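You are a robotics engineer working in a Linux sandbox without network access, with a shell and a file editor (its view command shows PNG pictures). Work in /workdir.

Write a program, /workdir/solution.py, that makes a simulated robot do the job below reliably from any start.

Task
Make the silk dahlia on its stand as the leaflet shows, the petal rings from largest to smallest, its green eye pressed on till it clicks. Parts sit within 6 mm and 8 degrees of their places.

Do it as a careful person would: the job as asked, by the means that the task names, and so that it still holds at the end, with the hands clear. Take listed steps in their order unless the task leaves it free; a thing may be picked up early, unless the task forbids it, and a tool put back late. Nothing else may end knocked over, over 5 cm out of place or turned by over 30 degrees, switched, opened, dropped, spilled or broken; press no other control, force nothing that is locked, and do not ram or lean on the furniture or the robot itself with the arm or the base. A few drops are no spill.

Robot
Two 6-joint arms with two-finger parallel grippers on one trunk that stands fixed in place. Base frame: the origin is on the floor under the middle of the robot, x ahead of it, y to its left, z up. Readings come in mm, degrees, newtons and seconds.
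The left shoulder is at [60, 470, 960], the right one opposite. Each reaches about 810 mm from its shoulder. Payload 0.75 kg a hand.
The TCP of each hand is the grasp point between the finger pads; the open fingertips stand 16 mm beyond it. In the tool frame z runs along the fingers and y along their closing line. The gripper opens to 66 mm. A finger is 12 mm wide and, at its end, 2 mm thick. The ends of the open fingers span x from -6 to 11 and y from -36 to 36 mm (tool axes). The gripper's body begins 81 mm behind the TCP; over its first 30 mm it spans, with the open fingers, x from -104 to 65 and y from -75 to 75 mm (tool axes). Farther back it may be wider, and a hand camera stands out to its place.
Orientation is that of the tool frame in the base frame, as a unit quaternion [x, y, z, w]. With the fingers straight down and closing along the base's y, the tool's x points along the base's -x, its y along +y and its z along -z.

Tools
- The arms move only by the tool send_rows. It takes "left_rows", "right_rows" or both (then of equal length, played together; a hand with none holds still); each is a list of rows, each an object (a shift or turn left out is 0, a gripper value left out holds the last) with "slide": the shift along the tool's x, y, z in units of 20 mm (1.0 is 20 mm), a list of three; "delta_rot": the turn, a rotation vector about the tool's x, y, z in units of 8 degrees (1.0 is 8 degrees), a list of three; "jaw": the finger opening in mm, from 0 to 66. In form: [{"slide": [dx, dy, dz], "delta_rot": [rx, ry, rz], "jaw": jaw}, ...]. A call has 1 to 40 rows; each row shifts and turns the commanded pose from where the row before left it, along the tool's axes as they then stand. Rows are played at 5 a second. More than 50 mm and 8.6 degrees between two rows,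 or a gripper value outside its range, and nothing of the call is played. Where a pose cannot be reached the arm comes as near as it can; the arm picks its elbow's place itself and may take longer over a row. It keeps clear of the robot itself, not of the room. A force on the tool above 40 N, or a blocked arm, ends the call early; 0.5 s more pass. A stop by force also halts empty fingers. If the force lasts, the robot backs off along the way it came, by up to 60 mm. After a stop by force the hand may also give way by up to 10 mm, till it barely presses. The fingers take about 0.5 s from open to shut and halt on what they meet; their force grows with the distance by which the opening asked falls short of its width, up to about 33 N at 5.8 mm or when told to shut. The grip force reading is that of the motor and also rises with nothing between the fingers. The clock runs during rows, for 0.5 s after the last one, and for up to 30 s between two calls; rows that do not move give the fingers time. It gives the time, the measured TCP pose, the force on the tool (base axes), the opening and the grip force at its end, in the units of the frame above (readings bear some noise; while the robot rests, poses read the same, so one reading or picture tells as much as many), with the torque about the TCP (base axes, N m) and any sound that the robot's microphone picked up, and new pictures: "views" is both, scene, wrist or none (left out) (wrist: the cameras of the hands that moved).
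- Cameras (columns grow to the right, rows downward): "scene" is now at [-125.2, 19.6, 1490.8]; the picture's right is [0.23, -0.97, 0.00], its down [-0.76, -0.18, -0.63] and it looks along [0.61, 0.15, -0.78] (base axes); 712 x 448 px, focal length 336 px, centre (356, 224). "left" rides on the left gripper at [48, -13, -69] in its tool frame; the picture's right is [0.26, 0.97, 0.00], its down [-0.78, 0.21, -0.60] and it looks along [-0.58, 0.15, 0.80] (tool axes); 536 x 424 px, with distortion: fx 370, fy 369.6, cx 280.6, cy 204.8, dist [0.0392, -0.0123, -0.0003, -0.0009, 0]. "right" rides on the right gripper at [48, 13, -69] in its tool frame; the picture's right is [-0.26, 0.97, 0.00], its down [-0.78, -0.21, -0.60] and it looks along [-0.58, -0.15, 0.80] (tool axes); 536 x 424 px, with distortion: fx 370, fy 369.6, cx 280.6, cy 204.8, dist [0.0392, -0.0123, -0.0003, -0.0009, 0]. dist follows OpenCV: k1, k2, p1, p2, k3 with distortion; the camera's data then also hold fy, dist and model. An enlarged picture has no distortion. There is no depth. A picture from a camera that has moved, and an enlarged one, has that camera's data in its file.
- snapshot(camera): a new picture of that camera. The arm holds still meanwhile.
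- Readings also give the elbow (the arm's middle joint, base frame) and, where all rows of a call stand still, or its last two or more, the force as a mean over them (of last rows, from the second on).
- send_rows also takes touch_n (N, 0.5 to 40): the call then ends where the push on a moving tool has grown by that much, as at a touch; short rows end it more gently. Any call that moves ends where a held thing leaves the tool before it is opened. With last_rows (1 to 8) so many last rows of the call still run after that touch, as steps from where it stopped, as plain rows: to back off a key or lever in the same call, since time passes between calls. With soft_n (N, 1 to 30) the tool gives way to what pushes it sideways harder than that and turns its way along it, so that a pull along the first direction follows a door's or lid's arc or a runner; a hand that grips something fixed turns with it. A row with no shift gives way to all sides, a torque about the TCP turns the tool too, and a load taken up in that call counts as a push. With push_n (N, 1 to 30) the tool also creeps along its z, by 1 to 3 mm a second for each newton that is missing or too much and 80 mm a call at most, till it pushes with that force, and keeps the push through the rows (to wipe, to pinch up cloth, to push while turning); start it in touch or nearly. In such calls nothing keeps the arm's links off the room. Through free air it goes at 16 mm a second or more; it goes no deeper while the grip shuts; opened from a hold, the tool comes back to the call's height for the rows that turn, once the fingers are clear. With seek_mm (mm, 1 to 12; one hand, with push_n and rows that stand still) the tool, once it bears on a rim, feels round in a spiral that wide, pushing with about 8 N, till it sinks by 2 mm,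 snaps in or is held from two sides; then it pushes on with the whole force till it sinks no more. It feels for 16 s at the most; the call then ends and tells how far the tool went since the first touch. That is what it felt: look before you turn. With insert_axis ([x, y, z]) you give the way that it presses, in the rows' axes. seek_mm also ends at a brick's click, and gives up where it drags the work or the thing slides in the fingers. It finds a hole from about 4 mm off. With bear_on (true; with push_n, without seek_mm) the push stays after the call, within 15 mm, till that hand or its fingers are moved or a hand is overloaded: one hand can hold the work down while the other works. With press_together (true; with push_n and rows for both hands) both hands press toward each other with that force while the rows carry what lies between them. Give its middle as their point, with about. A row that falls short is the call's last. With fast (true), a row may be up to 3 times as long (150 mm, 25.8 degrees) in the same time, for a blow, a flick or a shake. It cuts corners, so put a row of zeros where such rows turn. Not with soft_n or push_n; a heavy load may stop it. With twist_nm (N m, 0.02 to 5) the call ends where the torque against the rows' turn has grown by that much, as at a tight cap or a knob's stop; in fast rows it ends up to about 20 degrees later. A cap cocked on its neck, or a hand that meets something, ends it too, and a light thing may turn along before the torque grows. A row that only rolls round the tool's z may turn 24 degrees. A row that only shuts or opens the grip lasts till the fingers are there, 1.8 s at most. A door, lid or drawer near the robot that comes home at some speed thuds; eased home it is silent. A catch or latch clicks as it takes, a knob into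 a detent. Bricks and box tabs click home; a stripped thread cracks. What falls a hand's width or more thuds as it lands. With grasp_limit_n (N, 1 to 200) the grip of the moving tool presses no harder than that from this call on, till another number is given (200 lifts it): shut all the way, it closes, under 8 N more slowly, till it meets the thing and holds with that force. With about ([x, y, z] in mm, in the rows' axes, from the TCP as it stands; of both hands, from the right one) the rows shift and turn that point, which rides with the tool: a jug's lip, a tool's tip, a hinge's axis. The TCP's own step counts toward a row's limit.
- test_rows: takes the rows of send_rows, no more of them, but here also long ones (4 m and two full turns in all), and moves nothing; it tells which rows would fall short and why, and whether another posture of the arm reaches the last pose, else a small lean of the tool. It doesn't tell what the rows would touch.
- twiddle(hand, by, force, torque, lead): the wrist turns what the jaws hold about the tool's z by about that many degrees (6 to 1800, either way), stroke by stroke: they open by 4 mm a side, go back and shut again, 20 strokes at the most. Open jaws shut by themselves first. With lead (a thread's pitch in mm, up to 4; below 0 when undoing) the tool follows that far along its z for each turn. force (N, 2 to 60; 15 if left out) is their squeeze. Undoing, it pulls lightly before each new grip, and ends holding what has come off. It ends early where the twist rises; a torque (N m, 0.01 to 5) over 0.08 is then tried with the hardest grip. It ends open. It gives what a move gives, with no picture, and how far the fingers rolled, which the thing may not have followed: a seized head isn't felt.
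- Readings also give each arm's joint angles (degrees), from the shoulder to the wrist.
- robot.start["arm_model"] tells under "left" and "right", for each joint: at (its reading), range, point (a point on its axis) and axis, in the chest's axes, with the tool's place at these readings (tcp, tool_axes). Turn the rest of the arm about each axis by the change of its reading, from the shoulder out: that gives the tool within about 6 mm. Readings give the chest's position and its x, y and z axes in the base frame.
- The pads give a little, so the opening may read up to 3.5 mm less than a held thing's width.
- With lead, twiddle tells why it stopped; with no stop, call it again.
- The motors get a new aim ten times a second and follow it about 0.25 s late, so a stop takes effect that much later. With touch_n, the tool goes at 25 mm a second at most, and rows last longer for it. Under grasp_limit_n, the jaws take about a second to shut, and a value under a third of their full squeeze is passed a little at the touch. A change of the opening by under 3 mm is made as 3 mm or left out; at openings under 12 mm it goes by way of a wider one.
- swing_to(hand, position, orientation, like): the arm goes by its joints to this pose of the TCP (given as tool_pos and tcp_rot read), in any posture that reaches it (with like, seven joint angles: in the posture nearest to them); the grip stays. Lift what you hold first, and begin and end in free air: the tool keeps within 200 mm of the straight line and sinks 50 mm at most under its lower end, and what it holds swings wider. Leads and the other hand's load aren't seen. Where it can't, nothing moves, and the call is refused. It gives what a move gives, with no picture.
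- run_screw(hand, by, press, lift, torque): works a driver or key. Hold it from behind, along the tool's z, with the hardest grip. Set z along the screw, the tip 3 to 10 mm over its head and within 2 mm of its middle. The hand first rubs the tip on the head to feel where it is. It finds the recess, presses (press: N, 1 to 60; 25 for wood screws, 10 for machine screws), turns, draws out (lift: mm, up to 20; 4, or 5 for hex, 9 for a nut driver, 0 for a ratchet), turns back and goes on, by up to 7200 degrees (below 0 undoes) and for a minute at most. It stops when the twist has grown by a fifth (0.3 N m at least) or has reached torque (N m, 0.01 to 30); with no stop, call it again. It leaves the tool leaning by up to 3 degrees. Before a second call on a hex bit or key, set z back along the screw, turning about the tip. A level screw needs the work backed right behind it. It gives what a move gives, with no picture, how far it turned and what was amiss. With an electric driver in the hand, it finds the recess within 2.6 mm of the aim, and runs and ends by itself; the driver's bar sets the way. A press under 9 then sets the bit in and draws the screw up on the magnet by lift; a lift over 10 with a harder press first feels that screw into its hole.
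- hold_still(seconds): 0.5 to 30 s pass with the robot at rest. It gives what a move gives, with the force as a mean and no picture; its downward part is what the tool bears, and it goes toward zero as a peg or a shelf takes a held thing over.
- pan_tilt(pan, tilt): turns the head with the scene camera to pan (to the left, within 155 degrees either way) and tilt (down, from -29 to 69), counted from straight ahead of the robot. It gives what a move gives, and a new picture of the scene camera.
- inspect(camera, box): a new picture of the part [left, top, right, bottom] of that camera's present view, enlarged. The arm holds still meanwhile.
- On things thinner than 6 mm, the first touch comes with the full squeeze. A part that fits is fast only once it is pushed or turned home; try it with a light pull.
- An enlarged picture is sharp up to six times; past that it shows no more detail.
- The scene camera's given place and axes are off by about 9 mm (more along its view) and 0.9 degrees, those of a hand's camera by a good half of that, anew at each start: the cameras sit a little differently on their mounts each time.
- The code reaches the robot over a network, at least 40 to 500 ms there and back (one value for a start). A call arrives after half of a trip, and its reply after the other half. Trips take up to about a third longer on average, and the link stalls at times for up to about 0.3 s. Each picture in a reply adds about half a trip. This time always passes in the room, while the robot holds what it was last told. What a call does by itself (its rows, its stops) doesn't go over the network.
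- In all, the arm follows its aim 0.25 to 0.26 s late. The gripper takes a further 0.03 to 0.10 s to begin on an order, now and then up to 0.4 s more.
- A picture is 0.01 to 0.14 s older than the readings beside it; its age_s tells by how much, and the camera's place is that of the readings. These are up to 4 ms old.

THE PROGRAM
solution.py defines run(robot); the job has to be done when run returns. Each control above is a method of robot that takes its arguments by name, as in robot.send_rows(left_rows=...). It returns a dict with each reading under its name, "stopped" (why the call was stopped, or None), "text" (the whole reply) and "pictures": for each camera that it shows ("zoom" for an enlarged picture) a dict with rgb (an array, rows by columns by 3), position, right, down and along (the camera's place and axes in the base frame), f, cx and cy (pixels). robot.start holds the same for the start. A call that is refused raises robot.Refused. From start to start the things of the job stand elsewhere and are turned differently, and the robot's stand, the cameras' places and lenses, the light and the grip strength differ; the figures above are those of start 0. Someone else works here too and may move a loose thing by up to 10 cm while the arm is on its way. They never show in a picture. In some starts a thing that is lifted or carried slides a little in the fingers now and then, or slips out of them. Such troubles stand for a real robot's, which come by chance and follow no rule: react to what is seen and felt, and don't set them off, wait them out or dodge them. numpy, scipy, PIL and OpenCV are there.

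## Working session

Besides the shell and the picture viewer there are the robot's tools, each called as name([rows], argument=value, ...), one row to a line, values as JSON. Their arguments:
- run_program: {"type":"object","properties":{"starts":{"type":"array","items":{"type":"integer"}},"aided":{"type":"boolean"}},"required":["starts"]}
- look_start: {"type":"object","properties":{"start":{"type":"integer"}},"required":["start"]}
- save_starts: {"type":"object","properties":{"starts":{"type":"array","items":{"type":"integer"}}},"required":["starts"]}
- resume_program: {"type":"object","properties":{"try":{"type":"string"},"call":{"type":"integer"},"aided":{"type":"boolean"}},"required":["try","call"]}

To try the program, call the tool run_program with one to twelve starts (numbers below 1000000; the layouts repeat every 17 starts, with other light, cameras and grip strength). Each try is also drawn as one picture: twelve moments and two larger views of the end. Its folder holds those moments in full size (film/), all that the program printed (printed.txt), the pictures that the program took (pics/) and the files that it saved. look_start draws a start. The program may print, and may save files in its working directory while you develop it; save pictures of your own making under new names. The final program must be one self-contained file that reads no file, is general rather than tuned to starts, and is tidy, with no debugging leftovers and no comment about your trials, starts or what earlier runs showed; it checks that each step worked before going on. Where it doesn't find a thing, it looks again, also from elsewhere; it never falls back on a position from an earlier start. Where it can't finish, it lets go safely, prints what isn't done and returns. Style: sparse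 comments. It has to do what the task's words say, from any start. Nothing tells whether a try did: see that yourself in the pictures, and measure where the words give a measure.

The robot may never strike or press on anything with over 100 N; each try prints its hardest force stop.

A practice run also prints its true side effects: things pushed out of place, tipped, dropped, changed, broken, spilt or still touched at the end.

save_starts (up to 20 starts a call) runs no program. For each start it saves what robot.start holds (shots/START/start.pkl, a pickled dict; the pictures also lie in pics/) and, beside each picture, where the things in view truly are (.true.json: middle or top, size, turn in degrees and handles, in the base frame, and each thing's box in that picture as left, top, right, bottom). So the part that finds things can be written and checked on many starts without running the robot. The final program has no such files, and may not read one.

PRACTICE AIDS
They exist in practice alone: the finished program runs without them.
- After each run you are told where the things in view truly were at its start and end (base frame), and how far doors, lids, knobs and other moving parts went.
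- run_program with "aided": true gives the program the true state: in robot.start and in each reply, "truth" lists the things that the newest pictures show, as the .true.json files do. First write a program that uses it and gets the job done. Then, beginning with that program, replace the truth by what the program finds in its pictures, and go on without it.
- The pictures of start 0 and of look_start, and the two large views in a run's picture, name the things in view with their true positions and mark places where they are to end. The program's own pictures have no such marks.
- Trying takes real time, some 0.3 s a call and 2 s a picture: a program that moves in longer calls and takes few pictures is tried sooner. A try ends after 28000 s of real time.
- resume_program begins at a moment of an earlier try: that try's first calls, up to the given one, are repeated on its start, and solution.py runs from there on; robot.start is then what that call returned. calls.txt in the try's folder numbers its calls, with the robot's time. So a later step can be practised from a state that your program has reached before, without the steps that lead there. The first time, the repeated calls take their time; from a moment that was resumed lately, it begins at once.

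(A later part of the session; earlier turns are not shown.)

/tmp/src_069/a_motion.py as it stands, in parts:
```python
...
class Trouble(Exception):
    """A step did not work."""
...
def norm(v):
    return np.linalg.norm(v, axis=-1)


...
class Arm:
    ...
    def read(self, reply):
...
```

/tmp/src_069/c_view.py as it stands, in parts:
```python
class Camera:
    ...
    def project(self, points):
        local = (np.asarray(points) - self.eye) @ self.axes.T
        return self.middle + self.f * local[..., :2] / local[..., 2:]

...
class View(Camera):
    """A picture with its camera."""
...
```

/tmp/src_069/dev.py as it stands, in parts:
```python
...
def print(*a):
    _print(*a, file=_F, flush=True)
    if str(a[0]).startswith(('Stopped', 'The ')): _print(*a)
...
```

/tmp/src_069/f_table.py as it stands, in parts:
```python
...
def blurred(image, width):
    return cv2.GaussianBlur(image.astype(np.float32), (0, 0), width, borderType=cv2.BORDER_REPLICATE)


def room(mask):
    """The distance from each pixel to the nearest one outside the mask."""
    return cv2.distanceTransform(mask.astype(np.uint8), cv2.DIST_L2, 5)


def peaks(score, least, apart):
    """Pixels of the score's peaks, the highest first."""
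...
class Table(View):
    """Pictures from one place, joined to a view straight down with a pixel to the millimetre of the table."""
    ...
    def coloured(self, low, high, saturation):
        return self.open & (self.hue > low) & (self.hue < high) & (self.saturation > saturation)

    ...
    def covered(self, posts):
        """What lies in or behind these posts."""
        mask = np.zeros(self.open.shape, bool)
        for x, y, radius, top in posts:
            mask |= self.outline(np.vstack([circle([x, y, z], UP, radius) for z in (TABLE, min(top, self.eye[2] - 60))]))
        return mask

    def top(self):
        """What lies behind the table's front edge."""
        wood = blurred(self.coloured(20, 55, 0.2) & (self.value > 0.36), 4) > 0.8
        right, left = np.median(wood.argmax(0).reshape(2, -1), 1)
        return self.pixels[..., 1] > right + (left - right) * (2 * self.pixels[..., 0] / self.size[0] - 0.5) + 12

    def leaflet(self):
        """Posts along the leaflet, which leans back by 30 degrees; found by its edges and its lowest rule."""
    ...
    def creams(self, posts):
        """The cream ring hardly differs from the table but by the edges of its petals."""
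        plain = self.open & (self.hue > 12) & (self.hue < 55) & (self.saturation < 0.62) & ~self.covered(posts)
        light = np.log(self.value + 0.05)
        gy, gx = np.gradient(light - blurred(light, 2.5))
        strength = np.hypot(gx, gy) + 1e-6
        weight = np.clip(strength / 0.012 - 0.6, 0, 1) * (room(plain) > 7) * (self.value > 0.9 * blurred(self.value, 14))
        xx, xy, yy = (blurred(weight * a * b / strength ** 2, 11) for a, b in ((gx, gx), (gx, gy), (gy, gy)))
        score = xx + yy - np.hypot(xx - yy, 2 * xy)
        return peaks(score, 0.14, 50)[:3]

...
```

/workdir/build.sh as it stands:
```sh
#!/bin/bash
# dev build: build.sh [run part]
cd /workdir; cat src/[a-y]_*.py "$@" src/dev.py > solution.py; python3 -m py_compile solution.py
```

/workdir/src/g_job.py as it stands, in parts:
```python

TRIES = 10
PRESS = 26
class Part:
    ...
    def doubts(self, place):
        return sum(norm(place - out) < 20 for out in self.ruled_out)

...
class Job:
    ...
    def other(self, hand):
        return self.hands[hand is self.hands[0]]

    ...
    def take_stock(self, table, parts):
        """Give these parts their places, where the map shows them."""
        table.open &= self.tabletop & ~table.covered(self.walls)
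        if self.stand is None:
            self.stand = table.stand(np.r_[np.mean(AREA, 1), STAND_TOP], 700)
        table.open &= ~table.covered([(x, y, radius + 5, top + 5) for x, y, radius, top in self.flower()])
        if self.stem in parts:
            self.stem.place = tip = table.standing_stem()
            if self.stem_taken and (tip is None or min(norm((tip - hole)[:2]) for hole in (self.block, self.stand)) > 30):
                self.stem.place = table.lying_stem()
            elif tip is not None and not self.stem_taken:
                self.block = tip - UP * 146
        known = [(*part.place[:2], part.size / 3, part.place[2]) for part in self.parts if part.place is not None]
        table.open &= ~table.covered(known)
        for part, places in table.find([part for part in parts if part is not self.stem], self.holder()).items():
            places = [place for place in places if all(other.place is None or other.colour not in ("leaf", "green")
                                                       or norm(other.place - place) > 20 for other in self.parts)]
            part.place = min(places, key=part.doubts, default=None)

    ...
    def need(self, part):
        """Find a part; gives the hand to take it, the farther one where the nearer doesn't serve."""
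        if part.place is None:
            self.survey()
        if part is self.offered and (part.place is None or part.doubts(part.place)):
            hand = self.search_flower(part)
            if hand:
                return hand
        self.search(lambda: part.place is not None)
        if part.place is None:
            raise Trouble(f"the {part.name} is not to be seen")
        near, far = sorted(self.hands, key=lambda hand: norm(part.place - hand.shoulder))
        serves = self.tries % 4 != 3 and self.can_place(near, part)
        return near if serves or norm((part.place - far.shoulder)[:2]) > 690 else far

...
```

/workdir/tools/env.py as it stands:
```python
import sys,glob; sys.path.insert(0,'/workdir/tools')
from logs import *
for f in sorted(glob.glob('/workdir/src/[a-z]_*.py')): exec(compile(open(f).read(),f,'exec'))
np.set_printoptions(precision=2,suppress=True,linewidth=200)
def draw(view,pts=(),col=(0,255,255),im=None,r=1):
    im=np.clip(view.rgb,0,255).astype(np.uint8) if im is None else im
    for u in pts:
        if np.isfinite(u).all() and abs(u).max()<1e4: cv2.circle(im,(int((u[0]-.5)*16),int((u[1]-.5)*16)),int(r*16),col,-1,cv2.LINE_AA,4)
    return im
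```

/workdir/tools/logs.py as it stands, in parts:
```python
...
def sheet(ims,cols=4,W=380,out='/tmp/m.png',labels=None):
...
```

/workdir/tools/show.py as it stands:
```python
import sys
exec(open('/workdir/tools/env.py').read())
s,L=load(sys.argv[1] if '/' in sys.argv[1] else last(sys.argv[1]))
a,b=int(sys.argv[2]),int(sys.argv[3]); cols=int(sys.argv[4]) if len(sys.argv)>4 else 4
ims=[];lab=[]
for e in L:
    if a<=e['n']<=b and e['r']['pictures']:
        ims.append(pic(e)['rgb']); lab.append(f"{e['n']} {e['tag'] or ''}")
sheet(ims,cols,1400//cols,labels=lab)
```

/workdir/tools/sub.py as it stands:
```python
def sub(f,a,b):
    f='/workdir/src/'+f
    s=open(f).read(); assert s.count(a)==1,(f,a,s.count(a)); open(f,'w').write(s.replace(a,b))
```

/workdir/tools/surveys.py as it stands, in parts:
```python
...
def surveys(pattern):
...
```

```bash
cd /workdir; for d in runs/073*; do echo "## $d"; sed -n '/== flip/,$p' $d/notes.txt | grep -v "  view\|in hand\|covered\|SURVEY\|HEARD\|] at " | cut -c1-100 | head -30; done
```

```text
## runs/073_start3
== flip ['62 mm ring']
  [203] NOTE flip 148.5460938414027 [ 475.5 -524.5  860. ]
  [215] NOTE flipped [([467.0, -503.0, 754.0], 180)]
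== one ['62 mm ring']
  [247] turn over [-0.61 -0.06  0.5 ] [-3.4 -0.4  4.6] lean 141
  [249] width 58.5 [0.6 0.2 0.5]
  [250] set down 62 mm ring [350.5  -99.5  772.84] tilt 95
  [262] TROUBLE the 62 mm ring lay upside down
  [299] NOTE picked [([340.0, -73.0, 781.0], 0)]
  [304] set down 62 mm ring [ 500.5  -499.5   745.95] tilt 11
== flip ['48 mm ring']
  [349] NOTE flip 162.6914730178634 [350.5 -74.5 860. ]
  [362] NOTE flipped [([343.0, -81.0, 752.0], 180)]
== one ['48 mm ring']
  [384] TROUBLE the 48 mm ring is not where it was seen
  [420] TROUBLE the 48 mm ring is not where it was seen
  [456] TROUBLE the 48 mm ring is not where it was seen
  [493] TROUBLE the 48 mm ring is not where it was seen
  [529] TROUBLE the 48 mm ring is not where it was seen
  [565] TROUBLE the 48 mm ring is not where it was seen
  [601] TROUBLE the 48 mm ring is not where it was seen
  [637] TROUBLE the 48 mm ring is not where it was seen
  [673] TROUBLE the 48 mm ring is not where it was seen
  [709] TROUBLE the 48 mm ring is not where it was seen
  [710] NOTE FAILED the 48 mm ring is not where it was seen [([343.0, -81.0, 752.0], 180)]
END calls 733 cpu 204
rss 519
## runs/073_start5
== flip ['62 mm ring']
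  [203] NOTE flip 147.84418197141713 [ 525.5 -574.5  860. ]
  [215] NOTE flipped [([515.0, -568.0, 754.0], 180)]
== one ['62 mm ring']
  [248] turn over [-0.94  0.13  0.49] [-8.1  0.2  6.1] lean 141
  [250] width 58.5 [0.4 0.1 0.4]
  [251] set down 62 mm ring [ 425.5  -524.5   772.07] tilt 93
  [263] TROUBLE the 62 mm ring lay upside down
  [299] NOTE picked [([447.0, -533.0, 781.0], 0)]
  [304] set down 62 mm ring [ 575.5  -524.5   744.68] tilt 1
== flip ['48 mm ring']
  [343] NOTE flip 147.6659455958869 [ 475.5 -574.5  860. ]
  [355] NOTE flipped [([471.0, -559.0, 752.0], 180)]
== one ['48 mm ring']
  [385] turn over [0.38 0.18 0.64] [-2.7  0.4  3.7] lean 141
  [386] width 45.0 [-1.4  0.1  1.4]
  [387] set down 48 mm ring [ 350.5 -149.5  766. ] tilt 96
  [398] TROUBLE the 48 mm ring lay upside down
  [434] NOTE picked [([373.0, -156.0, 782.0], 1)]
  [439] set down 48 mm ring [ 475.5  -549.5   745.57] tilt 8
END calls 467 cpu 117
rss 490
## runs/073_start9
== flip ['62 mm ring']
  [209] NOTE flip 147.9431250328278 [ 475.5 -499.5  860. ]
  [223] NOTE flipped [([476.0, -474.0, 754.0], 180)]
== one ['62 mm ring']
  [255] turn over [0.87 0.57 0.85] [-1.3  0.5  6.8] lean -138
  [257] width 57.4 [0.7 0.4 0.9]
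  [258] set down 62 mm ring [ 575.5  -499.5   770.86] tilt 90
  [269] TROUBLE the 62 mm ring lay upside down
  [307] TROUBLE the 62 mm ring is not where it was seen
  [348] NOTE picked [([534.0, -453.0, 779.0], 0)]
  [353] set down 62 mm ring [ 425.5 -449.5  746. ] tilt 12
== flip ['48 mm ring']
  [396] NOTE flip 148.6856096611602 [ 575.5 -549.5  860. ]
  [410] NOTE flipped [([570.0, -530.0, 752.0], 180)]
== one ['48 mm ring']
  [442] turn over [ 0.76 -0.72  0.59] [-7.8  1.7  8.7] lean 141
  [444] width 45.2 [1.  0.1 0.1]
  [445] set down 48 mm ring [ 550.5  -449.5   765.91] tilt 96
  [456] TROUBLE the 48 mm ring lay upside down
  [495] NOTE picked [([562.0, -465.0, 779.0], 1)]
  [500] set down 48 mm ring [ 525.5  -549.5   744.76] tilt 2
END calls 530 cpu 130
rss 494
```

```bash
cd /workdir; sed -n '/== one \[.48/,$p' runs/073_start3/notes.txt | head -32 | cut -c1-120; python3 tools/show.py runs/073_start3 350 384 6
```

```text
== one ['48 mm ring']
  [366]    view [0. 0. 0.] tilt 0 0 mark 0.00
  [369]    view [0. 0. 0.] tilt 0 0 mark 0.00
  [372]    view [36.99 -6.93  3.22] tilt 24 102 mark 0.23
  [375]    view [ 21.95  17.44 -45.08] tilt 51 51 mark 0.00
  [378]    view [-39.28   4.5    7.5 ] tilt 59 59 mark 0.00
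  [381]    view [0. 0. 0.] tilt 0 0 mark 0.00
  [384]    view [0. 0. 0.] tilt 0 0 mark 0.00
  [384] TROUBLE the 48 mm ring is not where it was seen
  [399] SURVEY 48 mm ring [322.37 171.73 757.  ] [ 313.64 -167.85  757.  ]
  [402]    view [0. 0. 0.] tilt 0 0 mark 0.00
  [405]    view [0. 0. 0.] tilt 0 0 mark 0.00
  [408]    view [ 20.56 -14.42  35.16] tilt 54 54 mark 0.00
  [411]    view [0. 0. 0.] tilt 0 0 mark 0.00
  [414]    view [-3.4   6.67 51.28] tilt 28 93 mark 0.16
  [417]    view [0. 0. 0.] tilt 0 0 mark 0.00
  [420]    view [14.84 12.81  0.62] tilt 60 60 mark 0.00
  [420] TROUBLE the 48 mm ring is not where it was seen
  [435] SURVEY 48 mm ring [ 313.64 -167.85  757.  ] [322.37 171.73 757.  ]
  [438]    view [0. 0. 0.] tilt 0 0 mark 0.00
  [441]    view [0. 0. 0.] tilt 0 0 mark 0.00
  [444]    view [  9.29 -21.11  49.61] tilt 39 123 mark 0.19
  [447]    view [  8.68  28.48 -64.35] tilt 42 100 mark 0.15
  [450]    view [-60.27   0.52 -18.63] tilt 9 9 mark 0.00
  [453]    view [0. 0. 0.] tilt 0 0 mark 0.00
  [456]    view [ 59.22 -18.88 -31.94] tilt 35 103 mark 0.19
  [456] TROUBLE the 48 mm ring is not where it was seen
  [471] SURVEY 48 mm ring [322.37 171.73 757.  ] [ 313.64 -167.85  757.  ]
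  [475]    view [  0.66 -33.76  -6.03] tilt 42 42 mark 0.00
  [478]    view [ -4.56 -33.45  -6.47] tilt 48 48 mark 0.00
  [481]    view [0. 0. 0.] tilt 0 0 mark 0.00
  [484]    view [0. 0. 0.] tilt 0 0 mark 0.00
```

View /tmp/m.png

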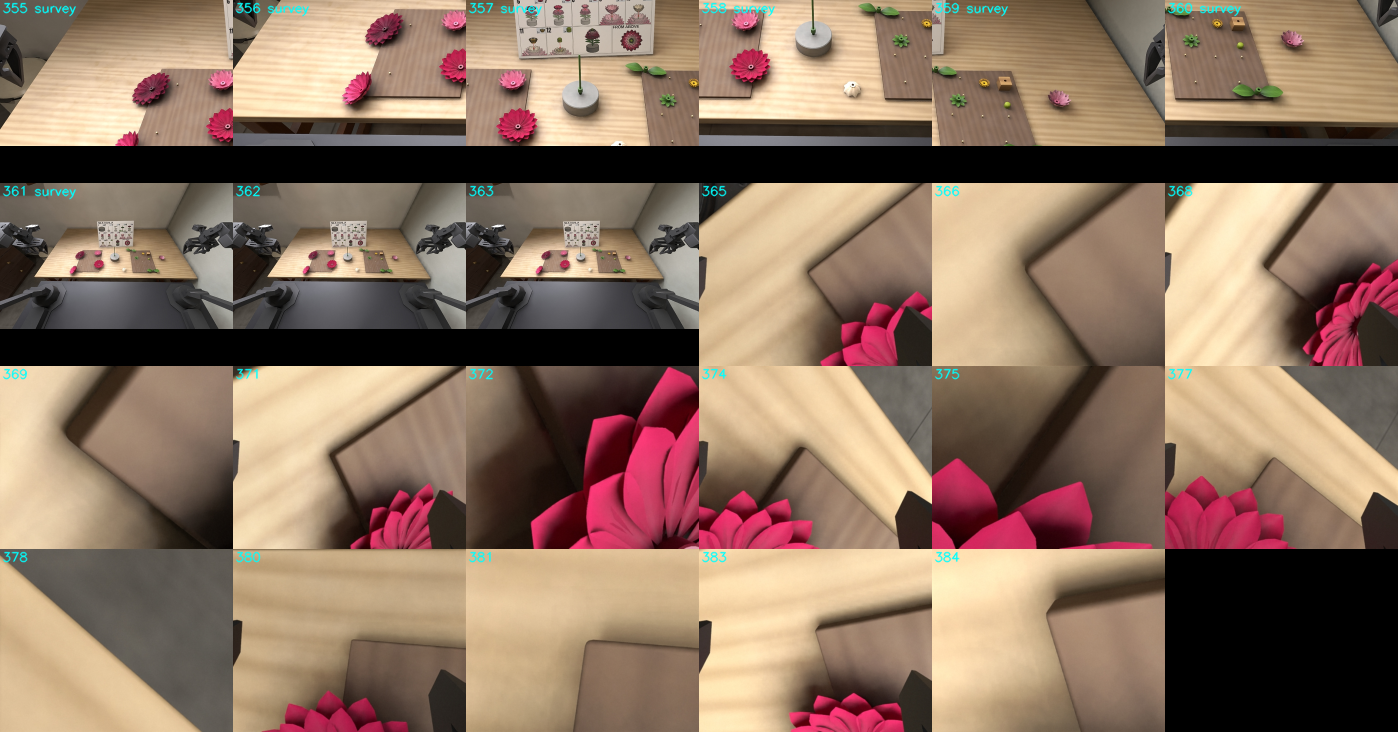

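```bash
cd /workdir; cat tools/env.py; cat tools/surveys.py | head -60; cat src/c_view.py | head -70
```

```text
import sys,glob; sys.path.insert(0,'/workdir/tools')
from logs import *
for f in sorted(glob.glob('/workdir/src/[a-z]_*.py')): exec(compile(open(f).read(),f,'exec'))
np.set_printoptions(precision=2,suppress=True,linewidth=200)
def draw(view,pts=(),col=(0,255,255),im=None,r=1):
    im=np.clip(view.rgb,0,255).astype(np.uint8) if im is None else im
    for u in pts:
        if np.isfinite(u).all() and abs(u).max()<1e4: cv2.circle(im,(int((u[0]-.5)*16),int((u[1]-.5)*16)),int(r*16),col,-1,cv2.LINE_AA,4)
    return im
exec(open('/workdir/tools/env.py').read())
def surveys(pattern):
    out=[]
    for run in sorted(glob.glob(pattern)):
        try: s,L=load(run)
        except Exception: continue
        cur=[]
        for e in L:
            if e['tag']=='survey':
                if e['call']=='inspect': cur.append(e)
                else: out.append(dict(run=run,n=e['n'],tiles=cur,truth=e['r'].get('truth'),whole=e)); cur=[]
    return out


class Camera:
    """A pinhole camera."""

    def __init__(self, eye, axes, f, middle, size):
        self.eye, self.axes, self.f = np.array(eye, float), np.array(axes, float), f
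        self.middle, self.size = np.array(middle), np.array(size)

    def depth(self, points):
        return (points - self.eye) @ self.axes[2]

    def scale(self, point):
        """Pixels a millimetre."""
        return self.f / self.depth(point)

    def project(self, points):
        local = (np.asarray(points) - self.eye) @ self.axes.T
        return self.middle + self.f * local[..., :2] / local[..., 2:]

    def ray(self, pixels):
        local = (np.asarray(pixels) - self.middle) / self.f
        return local @ self.axes[:2] + self.axes[2]

    def on_plane(self, pixels, point, normal=UP):
        ray = self.ray(pixels)
        return self.eye + ray * ((point - self.eye) @ normal / (ray @ normal))[..., None]

    def shows(self, pixels):
        return ((pixels > 1) & (pixels < self.size - 1)).all(-1)

    def box(self, points, border=0.0):
        """The box round these points, for an enlarged picture."""
        points = np.atleast_2d(points)
        pixels, border = self.project(points), border * self.scale(points.mean(0))
        low, high = pixels.min(0) - border, pixels.max(0) + border
        half = np.clip(((high - low) / self.size).max(), 1 / 6, 1) * self.size / 2
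        middle = np.clip((low + high) / 2, half, self.size - half)
        return np.r_[middle - half, middle + half].tolist()


class View(Camera):
    """A picture with its camera."""

    def __init__(self, pic):
        rgb = pic["rgb"]
        super().__init__(pic["position"], [pic["right"], pic["down"], pic["along"]], pic["f"],
                         [pic["cx"], pic["cy"]], rgb.shape[1::-1])
        self.rgb = cv2.GaussianBlur(rgb.astype(np.float32), (0, 0), 0.8)

    def colours(self, pixels):
        grid = (pixels - 0.5).astype(np.float32).reshape(len(pixels), -1, 2)
        found = cv2.remap(self.rgb, grid, None, cv2.INTER_LINEAR, borderMode=cv2.BORDER_REPLICATE)
        return found.reshape(pixels.shape[:-1] + (3,))

    def edges(self, pixels, normals, reach):
        """Offset and strength of the sharpest colour step along each normal."""
        steps = np.arange(-reach - 1, reach + 1.01, 0.5)
        strip = self.colours(pixels[:, None] + normals[:, None] * steps[:, None])
        slope = norm(strip[:, 4:] - strip[:, :-4]) / 2
        peak = np.clip(slope.argmax(1), 1, slope.shape[1] - 2)
        a, b, c = (slope[np.arange(len(peak)), peak + k] for k in (-1, 0, 1))
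        offset = steps[peak + 2] + 0.25 * np.clip((a - c) / np.minimum(a - 2 * b + c, -1e-6), -2, 2)
        return offset, b * ((b >= a) & (b >= c) & self.shows(pixels))


def circle(centre, axis, radius, count=48):
    u, v = cross_axes(axis)
    a = np.arange(count)[:, None] * 2 * np.pi / count
    return centre + radius * (u * np.cos(a) + v * np.sin(a))
```

```bash
cd /workdir; cat > /tmp/c.py <<'E'
exec(open('/workdir/tools/surveys.py').read())
S=surveys('runs/073*')+surveys('runs/072*')+surveys('runs/071_start5')
ims=[];lab=[]
for s in S:
    T=[t for t in s['truth'] if 'ring' in t['name'] and t['size'][0]<52]
    if not T or T[0].get('tilt',0)<120: continue
    if lab and lab[-1][0]==s['run']: continue
    t=Table([View(pic(e)) for e in s['tiles']]); t.open&=t.top()
    c=np.array(T[0]['centre']); px=t.project(c).astype(int)
    P=t.creams([])
    print(s['run'],s['n'],c,[np.round(norm(p-px)) for p in P])
    sl=np.s_[max(px[1]-60,0):px[1]+60,px[0]-60:px[0]+60]
    print('  hue',np.percentile(t.hue[px[1]-15:px[1]+15,px[0]-15:px[0]+15],[10,50,90]),'sat',np.percentile(t.saturation[px[1]-15:px[1]+15,px[0]-15:px[0]+15],[10,50,90]),'val',np.percentile(t.value[px[1]-15:px[1]+15,px[0]-15:px[0]+15],[10,50,90]),'round',np.median(t.hue[sl]),np.median(t.saturation[sl]),np.median(t.value[sl]))
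    ims.append(np.clip(t.rgb[sl],0,255).astype(np.uint8)); lab.append((s['run'],s['n']))
sheet(ims,6,230,labels=[l[0][-10:] for l in lab])
E
python3 /tmp/c.py
```

```text
runs/073_start3 361 [343. -81. 752.] [np.float64(349.0), np.float64(417.0), np.float64(533.0)]
  hue [36.21 38.   64.2 ] sat [0.09 0.34 0.36] val [0.91 0.95 0.99] round 37.39944 0.34276676 0.9400084
runs/073_start5 354 [ 471. -559.  752.] [np.float64(13.0), np.float64(196.0), np.float64(517.0)]
  hue [32.81 34.07 35.26] sat [0.21 0.31 0.39] val [0.62 0.73 0.92] round 34.07495 0.38443017 0.6638225
runs/073_start9 409 [ 570. -530.  752.] [np.float64(30.0), np.float64(731.0), np.float64(812.0)]
  hue [35.85 37.24 39.07] sat [0.24 0.26 0.3 ] val [0.59 0.92 1.02] round 36.053226 0.41089976 0.6968104
runs/072_start14 358 [ 471. -536.  752.] [np.float64(9.0), np.float64(289.0), np.float64(842.0)]
  hue [34.09 34.9  35.95] sat [0.24 0.29 0.4 ] val [0.61 0.86 0.94] round 35.05292 0.3967581 0.6304207
runs/072_start5 609 [ 609. -519.  752.] [np.float64(13.0), np.float64(134.0), np.float64(438.0)]
  hue [31.93 33.23 34.56] sat [0.22 0.32 0.4 ] val [0.59 0.74 0.92] round 33.789204 0.38381302 0.6618372
runs/071_start5 472 [ 384. -543.  752.] [np.float64(12.0), np.float64(243.0), np.float64(638.0)]
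  hue [32.75 33.94 35.41] sat [0.2  0.3  0.39] val [0.62 0.76 0.93] round 34.370796 0.3813671 0.6740197
```

```bash
cd /workdir; cat > /tmp/c.py <<'E'
exec(open('/workdir/tools/surveys.py').read())
def creams2(self, posts):
    plain = (self.coloured(12, 55, 0) & (self.saturation < 0.62) | self.open & (self.saturation < 0.22) & (self.value > 0.8)) & ~self.covered(posts)
    light = np.log(self.value + 0.05)
    gy, gx = np.gradient(light - blurred(light, 2.5))
    strength = np.hypot(gx, gy) + 1e-6
    weight = np.clip(strength / 0.012 - 0.6, 0, 1) * (room(plain) > 7) * (self.value > 0.9 * blurred(self.value, 14))
    xx, xy, yy = (blurred(weight * a * b / strength ** 2, 11) for a, b in ((gx, gx), (gx, gy), (gy, gy)))
    score = xx + yy - np.hypot(xx - yy, 2 * xy)
    return peaks(score, 0.14, 50)[:3],score
for run in sorted(glob.glob('runs/073*')+glob.glob('runs/06[4589]*')+glob.glob('runs/070*')):
  S=surveys(run); last=None; walls=None
  for s in S:
    T=[t for t in s['truth'] if 'ring' in t['name'] and t['size'][0]<52]
    if not T or T[0]['centre'][2]>800 or T[0]['centre']==last: continue
    last=T[0]['centre']
    t=Table([View(pic(e)) for e in s['tiles']]); t.open&=t.top()
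    if walls is None: walls=t.leaflet()
    st=[x for x in s['truth'] if 'stand' in x['name']][0]['centre']
    t.open&=~t.covered(walls+[(st[0],st[1],57,785)])
    c=np.array(T[0]['centre']); px=t.project(c).astype(int)
    P=t.creams([]); Q,sc=creams2(t,[])
    r=lambda P:([k for k,p in enumerate(P) if norm(p-px)<35]+[9])[0]
    print(run[5:],s['n'],T[0].get('tilt',0),r(P),r(Q),['%.2f'%sc[int(p[1]),int(p[0])] for p in Q],flush=True)
E
python3 /tmp/c.py
```

```text
064_start155 13 0 0 0 ['0.44', '0.35', '0.15']
064_start156 13 47 1 1 ['0.35', '0.33', '0.19']
064_start157 11 0 0 0 ['0.46', '0.25', '0.16']
064_start158 13 0 0 0 ['0.42', '0.35', '0.16']
064_start159 13 39 9 9 ['0.40', '0.29', '0.22']
064_start160 13 17 0 0 ['0.38', '0.18']
064_start161 13 44 0 0 ['0.41', '0.32', '0.18']
064_start162 11 0 9 9 ['0.26', '0.17', '0.17']
064_start162 639 0 0 0 ['0.33', '0.31', '0.17']
065_start163 13 50 1 0 ['0.46', '0.36', '0.17']
065_start164 13 0 0 0 ['0.46', '0.22', '0.18']
065_start165 13 0 0 0 ['0.43', '0.33', '0.21']
065_start166 11 0 0 0 ['0.47', '0.20', '0.19']
065_start167 11 0 0 0 ['0.48', '0.35', '0.16']
065_start168 11 0 0 0 ['0.41', '0.24']
065_start169 13 0 0 0 ['0.38', '0.20', '0.18']
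065_start170 13 0 0 0 ['0.33', '0.28', '0.21']
068_start171 11 0 0 0 ['0.37', '0.21', '0.20']
068_start172 13 0 0 0 ['0.46', '0.28', '0.19']
068_start173 11 47 1 1 ['0.33', '0.29', '0.20']
068_start174 11 0 0 0 ['0.46', '0.37', '0.16']
068_start175 11 0 0 0 ['0.36', '0.35', '0.15']
068_start176 13 39 0 0 ['0.39', '0.34', '0.19']
068_start177 11 17 0 0 ['0.38', '0.35', '0.22']
068_start182 13 0 9 9 ['0.45', '0.35', '0.19']
069_start178 11 44 0 0 ['0.37', '0.34', '0.15']
069_start179 11 0 9 9 ['0.35', '0.18', '0.16']
069_start179 629 0 1 1 ['0.33', '0.33', '0.16']
069_start180 13 50 0 0 ['0.47', '0.36', '0.16']
069_start181 13 0 0 0 ['0.50', '0.37', '0.22']
069_start183 13 0 0 0 ['0.55', '0.31', '0.16']
069_start184 11 0 0 0 ['0.48', '0.18', '0.16']
069_start190 13 47 0 0 ['0.30', '0.21', '0.20']
069_start191 11 0 0 0 ['0.44', '0.26', '0.18']
070_start1 11 0 0 0 ['0.37', '0.21', '0.20']
070_start1 385 0 0 0 ['0.30', '0.27', '0.19']
070_start1 435 0 0 0 ['0.30', '0.27', '0.19']
070_start14 11 0 0 0 ['0.45', '0.32', '0.19']
070_start14 288 0 1 1 ['0.32', '0.28', '0.20']
070_start14 338 0 1 1 ['0.33', '0.29', '0.19']
070_start5 11 0 0 0 ['0.39', '0.34', '0.20']
070_start5 330 0 1 1 ['0.33', '0.26', '0.19']
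070_start5 377 0 0 0 ['0.44', '0.32', '0.19']
070_start9 13 0 9 9 ['0.38', '0.20', '0.17']
070_start9 222 0 0 0 ['0.36', '0.35', '0.21']
070_start9 323 0 1 1 ['0.35', '0.29', '0.19']
070_start9 376 0 0 0 ['0.36', '0.35', '0.20']
073_start3 11 47 0 0 ['0.23', '0.21', '0.19']
073_start3 361 180 9 0 ['0.31', '0.26', '0.19']
073_start5 11 0 0 0 ['0.39', '0.34', '0.20']
073_start5 354 180 0 0 ['0.43', '0.31', '0.21']
073_start5 413 0 0 0 ['0.39', '0.31', '0.20']
073_start5 459 0 1 1 ['0.31', '0.30', '0.20']
073_start9 13 0 9 9 ['0.38', '0.23', '0.17']
073_start9 222 0 0 0 ['0.38', '0.32', '0.20']
073_start9 409 180 0 0 ['0.40', '0.35', '0.20']
073_start9 473 0 1 1 ['0.35', '0.31', '0.18']
073_start9 522 0 0 0 ['0.35', '0.35', '0.20']
```

```bash
cd /workdir; cat > /tmp/e.py <<'E'
import sys; sys.path.insert(0,'/workdir/tools')
from sub import sub
sub('f_table.py','''        plain = self.open & (self.hue > 12) & (self.hue < 55) & (self.saturation < 0.62) & ~self.covered(posts)
''','''        white = self.open & (self.saturation < 0.22) & (self.value > 0.8)
        plain = (self.coloured(12, 55, 0) & (self.saturation < 0.62) | white) & ~self.covered(posts)
''')
sub('g_job.py','''            places = [place for place in places if all(other.place is None or other.colour not in ("leaf", "green")
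                                                       or norm(other.place - place) > 20 for other in self.parts)]
''','''            taken = [other.place for other in self.parts if other.place is not None and other.colour in ("leaf", "green")]
            places = [place for place in places if part.doubts(place) < 2 and all(norm(other - place) > 20 for other in taken)]
''')
sub('g_job.py','''        if part.place is None:
            raise Trouble(f"the {part.name} is not to be seen")
''','''        if part.place is None:
            part.ruled_out.clear()
            raise Trouble(f"the {part.name} is not to be seen")
''')
sub('g_job.py','TRIES = 10','TRIES = 12')
E
python3 /tmp/e.py; ./build.sh; python3 -c "import solution" ; rm -f notes.txt
```

```text
(no output)
```

run_program(starts=[185,186,187,188,189,192,193,194], aided=true)

```text
start 185: the program ran to its end; ended at 1152 s after 745 calls; force stops 0; side effects: none; picture: runs/074_start185/film.png
truly, at the start (base frame, mm): flower stand middle [380.0, 71.0, 760.0], turned 163.0 degrees; dahlia stem middle [562.0, -280.0, 837.0], turned -89.0 degrees; dahlia leaf collar middle [522.0, -162.0, 757.0], turned -89.0 degrees; dahlia leaf collar middle [589.0, -161.0, 757.0], turned -89.0 degrees; dahlia calyx middle [438.0, -98.0, 754.0], turned 44.0 degrees; petal ring middle [510.0, 406.0, 754.0], turned -5.0 degrees; petal ring middle [346.0, 308.0, 758.0], turned -96.0 degrees; petal ring middle [307.0, 465.0, 760.0], turned 43.0 degrees; petal ring middle [517.0, 268.0, 758.0], turned -109.0 degrees; petal ring middle [355.0, -89.0, 762.0], turned 89.0 degrees; petal ring middle [384.0, -310.0, 760.0], turned 25.0 degrees; stamen crown middle [487.0, -278.0, 755.0], turned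 152.0 degrees; flower eye middle [388.0, -243.0, 755.0], turned -38.0 degrees; dahlia trimmings board middle [474.0, -203.0, 757.0], turned -89.0 degrees; dahlia parts board middle [443.0, 397.0, 747.0], turned -90.0 degrees
truly, at the end (base frame, mm): flower stand middle [380.0, 71.0, 760.0], turned 163.0 degrees; dahlia leaf collar middle [381.0, 70.0, 811.0], turned -32.0 degrees; dahlia leaf collar middle [382.0, 69.0, 829.0], turned -32.0 degrees; dahlia calyx middle [381.0, 70.0, 844.0], turned -2.0 degrees; petal ring middle [382.0, 70.0, 856.0], turned -57.0 degrees; petal ring middle [382.0, 69.0, 869.0], turned -39.0 degrees; petal ring middle [382.0, 68.0, 881.0], turned 65.0 degrees; petal ring middle [382.0, 69.0, 891.0], turned -179.0 degrees; petal ring middle [383.0, 68.0, 900.0], turned -33.0 degrees; petal ring middle [383.0, 68.0, 907.0], turned -118.0 degrees; stamen crown middle [383.0, 68.0, 911.0], turned -72.0 degrees; flower eye middle [383.0, 68.0, 921.0], turned 176.0 degrees; dahlia parts board middle [443.0, 397.0, 747.0], turned -90.0 degrees

start 186: the program ran to its end; ended at 1549 s after 786 calls; force stops 0; side effects: none; picture: runs/074_start186/film.png
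truly, at the start (base frame, mm): flower stand middle [483.0, -13.0, 760.0], turned -55.0 degrees; dahlia stem middle [552.0, -308.0, 837.0], turned -90.0 degrees; dahlia leaf collar middle [513.0, -190.0, 757.0], turned -90.0 degrees; dahlia leaf collar middle [596.0, -194.0, 757.0], turned -74.0 degrees; dahlia calyx middle [445.0, -150.0, 754.0], turned -90.0 degrees; petal ring middle [517.0, 416.0, 754.0], turned -6.0 degrees; petal ring middle [339.0, 277.0, 758.0], turned 142.0 degrees; petal ring middle [350.0, 424.0, 760.0], turned -20.0 degrees; petal ring middle [531.0, 216.0, 761.0], turned -93.0 degrees; petal ring middle [324.0, -200.0, 762.0], turned -97.0 degrees; petal ring middle [372.0, -347.0, 760.0], turned 133.0 degrees; stamen crown middle [585.0, -360.0, 750.0], turned 158.0 degrees; flower eye middle [447.0, -336.0, 755.0], turned -54.0 degrees; dahlia trimmings board middle [465.0, -230.0, 757.0], turned -90.0 degrees; dahlia parts board middle [472.0, 336.0, 747.0], turned -96.0 degrees
truly, at the end (base frame, mm): flower stand middle [483.0, -13.0, 760.0], turned -55.0 degrees; dahlia leaf collar middle [482.0, -13.0, 811.0], turned 25.0 degrees; dahlia leaf collar middle [482.0, -12.0, 829.0], turned 23.0 degrees; dahlia calyx middle [482.0, -12.0, 844.0], turned -165.0 degrees; petal ring middle [481.0, -12.0, 856.0], turned -145.0 degrees; petal ring middle [481.0, -11.0, 869.0], turned -36.0 degrees; petal ring middle [482.0, -11.0, 881.0], turned 134.0 degrees; petal ring middle [481.0, -11.0, 891.0], turned -3.0 degrees; petal ring middle [480.0, -11.0, 900.0], turned 119.0 degrees; petal ring middle [480.0, -11.0, 907.0], turned -21.0 degrees; stamen crown middle [480.0, -11.0, 911.0], turned -117.0 degrees; flower eye middle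 [481.0, -11.0, 921.0], turned 137.0 degrees; dahlia parts board middle [472.0, 336.0, 747.0], turned -96.0 degrees

start 187: the program ran to its end; ended at 1336 s after 790 calls; force stops 0; side effects: none; picture: runs/074_start187/film.png
truly, at the start (base frame, mm): flower stand middle [484.0, -75.0, 760.0], turned 155.0 degrees; dahlia stem middle [652.0, -358.0, 837.0], turned -90.0 degrees; dahlia leaf collar middle [613.0, -240.0, 757.0], turned -90.0 degrees; dahlia leaf collar middle [710.0, -249.0, 757.0], turned 178.0 degrees; dahlia calyx middle [520.0, -244.0, 754.0], turned -176.0 degrees; petal ring middle [636.0, 403.0, 751.0], turned 94.0 degrees; petal ring middle [502.0, 157.0, 757.0], turned 125.0 degrees; petal ring middle [457.0, 392.0, 760.0], turned 159.0 degrees; petal ring middle [661.0, 165.0, 761.0], turned 29.0 degrees; petal ring middle [436.0, -332.0, 762.0], turned -141.0 degrees; petal ring middle [714.0, -317.0, 760.0], turned 15.0 degrees; stamen crown middle [552.0, -406.0, 752.0], turned 108.0 degrees; flower eye middle [502.0, -316.0, 755.0], turned -178.0 degrees; dahlia trimmings board middle [565.0, -280.0, 757.0], turned -90.0 degrees; dahlia parts board middle [567.0, 278.0, 747.0], turned -93.0 degrees
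truly, at the end (base frame, mm): flower stand middle [484.0, -75.0, 760.0], turned 155.0 degrees; dahlia leaf collar middle [486.0, -75.0, 829.0], turned -44.0 degrees; dahlia leaf collar middle [486.0, -75.0, 811.0], turned 136.0 degrees; petal ring middle [487.0, -75.0, 856.0], turned -30.0 degrees; petal ring middle [487.0, -75.0, 869.0], turned 156.0 degrees; petal ring middle [488.0, -75.0, 881.0], turned -37.0 degrees; petal ring middle [488.0, -75.0, 891.0], turned 176.0 degrees; petal ring middle [488.0, -76.0, 900.0], turned 134.0 degrees; petal ring middle [488.0, -76.0, 907.0], turned -45.0 degrees; stamen crown middle [488.0, -76.0, 911.0], turned -171.0 degrees; flower eye middle [488.0, -75.0, 921.0], turned 26.0 degrees

start 188: the program ran to its end; ended at 1855 s after 1029 calls; force stops 0; side effects: none; picture: runs/074_start188/film.png
truly, at the start (base frame, mm): flower stand middle [397.0, -22.0, 760.0], turned 150.0 degrees; dahlia stem middle [570.0, -413.0, 837.0], turned -90.0 degrees; dahlia leaf collar middle [532.0, -295.0, 757.0], turned -90.0 degrees; dahlia leaf collar middle [599.0, -295.0, 757.0], turned -90.0 degrees; dahlia calyx middle [464.0, -254.0, 754.0], turned -90.0 degrees; petal ring middle [564.0, 324.0, 754.0], turned -108.0 degrees; petal ring middle [366.0, 146.0, 758.0], turned -164.0 degrees; petal ring middle [299.0, 351.0, 757.0], turned -160.0 degrees; petal ring middle [561.0, 175.0, 761.0], turned -135.0 degrees; petal ring middle [349.0, -265.0, 762.0], turned 27.0 degrees; petal ring middle [418.0, -447.0, 760.0], turned 105.0 degrees; stamen crown middle [523.0, -434.0, 755.0], turned 156.0 degrees; flower eye middle [593.0, -478.0, 747.0], turned -56.0 degrees; dahlia trimmings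 board middle [483.0, -334.0, 757.0], turned -90.0 degrees; dahlia parts board middle [452.0, 232.0, 747.0], turned -93.0 degrees; dahlia leaflet middle [753.0, -85.0, 873.0], turned -89.0 degrees
truly, at the end (base frame, mm): flower stand middle [397.0, -22.0, 760.0], turned 150.0 degrees; dahlia leaf collar middle [398.0, -23.0, 811.0], turned -90.0 degrees; dahlia leaf collar middle [399.0, -23.0, 829.0], turned 90.0 degrees; petal ring middle [399.0, -22.0, 856.0], turned -152.0 degrees; petal ring middle [399.0, -23.0, 869.0], turned 18.0 degrees; petal ring middle [400.0, -23.0, 881.0], turned -129.0 degrees; petal ring middle [400.0, -23.0, 891.0], turned -164.0 degrees; petal ring middle [400.0, -23.0, 900.0], turned 146.0 degrees; petal ring middle [401.0, -23.0, 907.0], turned -85.0 degrees; stamen crown middle [401.0, -23.0, 911.0], turned 48.0 degrees; flower eye middle [400.0, -22.0, 921.0], turned 105.0 degrees; dahlia trimmings board middle [482.0, -335.0, 757.0], turned -90.0 degrees

start 189: the program ran to its end; ended at 1680 s after 943 calls; force stops 0; side effects: none; picture: runs/074_start189/film.png
truly, at the start (base frame, mm): flower stand middle [486.0, 19.0, 760.0], turned 12.0 degrees; dahlia stem middle [557.0, -357.0, 837.0], turned -85.0 degrees; dahlia leaf collar middle [531.0, -148.0, 751.0], turned -73.0 degrees; dahlia leaf collar middle [600.0, -186.0, 757.0], turned -76.0 degrees; dahlia calyx middle [531.0, -261.0, 754.0], turned -49.0 degrees; petal ring middle [546.0, 415.0, 754.0], turned 118.0 degrees; petal ring middle [350.0, 174.0, 756.0], turned -91.0 degrees; petal ring middle [315.0, 353.0, 758.0], turned -79.0 degrees; petal ring middle [541.0, 198.0, 761.0], turned -84.0 degrees; petal ring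 middle [321.0, -212.0, 762.0], turned -65.0 degrees; petal ring middle [379.0, -329.0, 760.0], turned -65.0 degrees; stamen crown middle [391.0, -391.0, 755.0], turned 117.0 degrees; flower eye middle [536.0, -320.0, 755.0], turned 82.0 degrees; dahlia trimmings board middle [464.0, -286.0, 757.0], turned -85.0 degrees; dahlia parts board middle [471.0, 299.0, 747.0], turned -91.0 degrees; dahlia leaflet middle [757.0, 7.0, 873.0], turned -92.0 degrees
truly, at the end (base frame, mm): flower stand middle [546.0, -27.0, 760.0], turned 11.0 degrees; dahlia leaf collar middle [545.0, -28.0, 829.0], turned -169.0 degrees; dahlia leaf collar middle [545.0, -27.0, 811.0], turned 6.0 degrees; petal ring middle [544.0, -28.0, 856.0], turned -102.0 degrees; petal ring middle [545.0, -27.0, 869.0], turned -52.0 degrees; petal ring middle [544.0, -28.0, 881.0], turned 54.0 degrees; petal ring middle [543.0, -28.0, 891.0], turned 45.0 degrees; petal ring middle [543.0, -28.0, 900.0], turned 101.0 degrees; petal ring middle [543.0, -28.0, 907.0], turned 118.0 degrees; stamen crown middle [543.0, -28.0, 911.0], turned 172.0 degrees; flower eye middle [543.0, -28.0, 921.0], turned -174.0 degrees; dahlia parts board middle [471.0, 299.0, 747.0], turned -91.0 degrees; dahlia trimmings board middle [464.0, -286.0, 757.0], turned -85.0 degrees

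start 192: the program ran to its end; ended at 1269 s after 816 calls; force stops 0; side effects: none; picture: runs/074_start192/film.png
truly, at the start (base frame, mm): flower stand middle [405.0, -38.0, 760.0], turned -141.0 degrees; dahlia stem middle [558.0, -400.0, 837.0], turned -89.0 degrees; dahlia leaf collar middle [516.0, -283.0, 757.0], turned -89.0 degrees; dahlia leaf collar middle [583.0, -281.0, 757.0], turned -89.0 degrees; dahlia calyx middle [447.0, -244.0, 754.0], turned -89.0 degrees; petal ring middle [580.0, 367.0, 754.0], turned 178.0 degrees; petal ring middle [378.0, 138.0, 758.0], turned 118.0 degrees; petal ring middle [408.0, 365.0, 760.0], turned 174.0 degrees; petal ring middle [559.0, 180.0, 761.0], turned -61.0 degrees; petal ring middle [305.0, -257.0, 756.0], turned 18.0 degrees; petal ring middle [366.0, -424.0, 760.0], turned -12.0 degrees; stamen crown middle [465.0, -462.0, 747.0], turned -39.0 degrees; flower eye middle [514.0, -370.0, 755.0], turned 52.0 degrees; dahlia trimmings board middle [469.0, -324.0, 757.0], turned -89.0 degrees; dahlia parts board middle [448.0, 256.0, 747.0], turned -88.0 degrees; dahlia leaflet middle [756.0, -17.0, 873.0], turned -88.0 degrees
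truly, at the end (base frame, mm): flower stand middle [405.0, -38.0, 760.0], turned -141.0 degrees; dahlia leaf collar middle [404.0, -39.0, 811.0], turned 55.0 degrees; dahlia leaf collar middle [404.0, -39.0, 829.0], turned 57.0 degrees; petal ring middle [404.0, -40.0, 856.0], turned -132.0 degrees; petal ring middle [404.0, -40.0, 869.0], turned -125.0 degrees; petal ring middle [404.0, -40.0, 881.0], turned -101.0 degrees; petal ring middle [404.0, -41.0, 891.0], turned 160.0 degrees; petal ring middle [404.0, -41.0, 900.0], turned -55.0 degrees; petal ring middle [404.0, -41.0, 907.0], turned -46.0 degrees; stamen crown middle [404.0, -41.0, 911.0], turned 109.0 degrees; flower eye middle [403.0, -41.0, 921.0], turned -86.0 degrees; dahlia trimmings board middle [468.0, -324.0, 757.0], turned -89.0 degrees; dahlia parts board middle [448.0, 256.0, 747.0], turned -88.0 degrees

start 193: the program ran to its end; ended at 1320 s after 854 calls; force stops 0; side effects: none; picture: runs/074_start193/film.png
truly, at the start (base frame, mm): flower stand middle [440.0, -38.0, 760.0], turned -58.0 degrees; dahlia stem middle [552.0, -358.0, 837.0], turned -90.0 degrees; dahlia leaf collar middle [513.0, -240.0, 757.0], turned -90.0 degrees; dahlia leaf collar middle [594.0, -199.0, 757.0], turned -117.0 degrees; dahlia calyx middle [445.0, -200.0, 754.0], turned -90.0 degrees; petal ring middle [625.0, 350.0, 748.0], turned 108.0 degrees; petal ring middle [327.0, 261.0, 758.0], turned 83.0 degrees; petal ring middle [446.0, 400.0, 760.0], turned 42.0 degrees; petal ring middle [447.0, 242.0, 761.0], turned 71.0 degrees; petal ring middle [312.0, -147.0, 755.0], turned 174.0 degrees; petal ring middle [627.0, -315.0, 754.0], turned -18.0 degrees; stamen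 crown middle [591.0, -390.0, 755.0], turned 95.0 degrees; flower eye middle [452.0, -376.0, 755.0], turned 25.0 degrees; dahlia trimmings board middle [465.0, -280.0, 757.0], turned -90.0 degrees; dahlia parts board middle [450.0, 331.0, 747.0], turned -94.0 degrees; dahlia leaflet middle [773.0, 33.0, 873.0], turned -89.0 degrees
truly, at the end (base frame, mm): flower stand middle [440.0, -38.0, 760.0], turned -58.0 degrees; dahlia leaf collar middle [438.0, -38.0, 829.0], turned 69.0 degrees; dahlia leaf collar middle [438.0, -37.0, 811.0], turned -111.0 degrees; petal ring middle [437.0, -37.0, 856.0], turned 59.0 degrees; petal ring middle [437.0, -37.0, 869.0], turned -95.0 degrees; petal ring middle [437.0, -37.0, 881.0], turned -166.0 degrees; petal ring middle [437.0, -38.0, 891.0], turned -163.0 degrees; petal ring middle [437.0, -37.0, 900.0], turned 16.0 degrees; petal ring middle [436.0, -37.0, 907.0], turned 48.0 degrees; stamen crown middle [436.0, -36.0, 911.0], turned 125.0 degrees; flower eye middle [436.0, -37.0, 921.0], turned 121.0 degrees; dahlia parts board middle [450.0, 331.0, 747.0], turned -94.0 degrees

start 194: the program ran to its end; ended at 1536 s after 836 calls; force stops 0; side effects: none; picture: runs/074_start194/film.png
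truly, at the start (base frame, mm): flower stand middle [414.0, 54.0, 760.0], turned -13.0 degrees; dahlia stem middle [602.0, -308.0, 837.0], turned -90.0 degrees; dahlia leaf collar middle [569.0, -196.0, 757.0], turned 77.0 degrees; dahlia leaf collar middle [630.0, -190.0, 757.0], turned -90.0 degrees; dahlia calyx middle [495.0, -150.0, 754.0], turned -90.0 degrees; petal ring middle [661.0, 471.0, 754.0], turned -36.0 degrees; petal ring middle [476.0, 274.0, 758.0], turned 125.0 degrees; petal ring middle [484.0, 468.0, 760.0], turned -73.0 degrees; petal ring middle [360.0, 418.0, 754.0], turned -19.0 degrees; petal ring middle [385.0, -97.0, 755.0], turned 111.0 degrees; petal ring middle [411.0, -363.0, 753.0], turned 60.0 degrees; stamen crown middle [459.0, -254.0, 755.0], turned -123.0 degrees; flower eye middle [641.0, -313.0, 755.0], turned 131.0 degrees; dahlia trimmings board middle [515.0, -230.0, 757.0], turned -90.0 degrees
truly, at the end (base frame, mm): flower stand middle [414.0, 54.0, 760.0], turned -13.0 degrees; dahlia leaf collar middle [413.0, 52.0, 811.0], turned -71.0 degrees; petal ring middle [413.0, 52.0, 856.0], turned -121.0 degrees; petal ring middle [413.0, 51.0, 869.0], turned 129.0 degrees; petal ring middle [412.0, 51.0, 881.0], turned 147.0 degrees; petal ring middle [412.0, 51.0, 891.0], turned 32.0 degrees; petal ring middle [412.0, 51.0, 900.0], turned 22.0 degrees; petal ring middle [412.0, 51.0, 907.0], turned -123.0 degrees; stamen crown middle [412.0, 51.0, 911.0], turned 9.0 degrees; flower eye middle [412.0, 50.0, 921.0], turned -95.0 degrees; dahlia parts board middle [531.0, 381.0, 747.0], turned -90.0 degrees
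```

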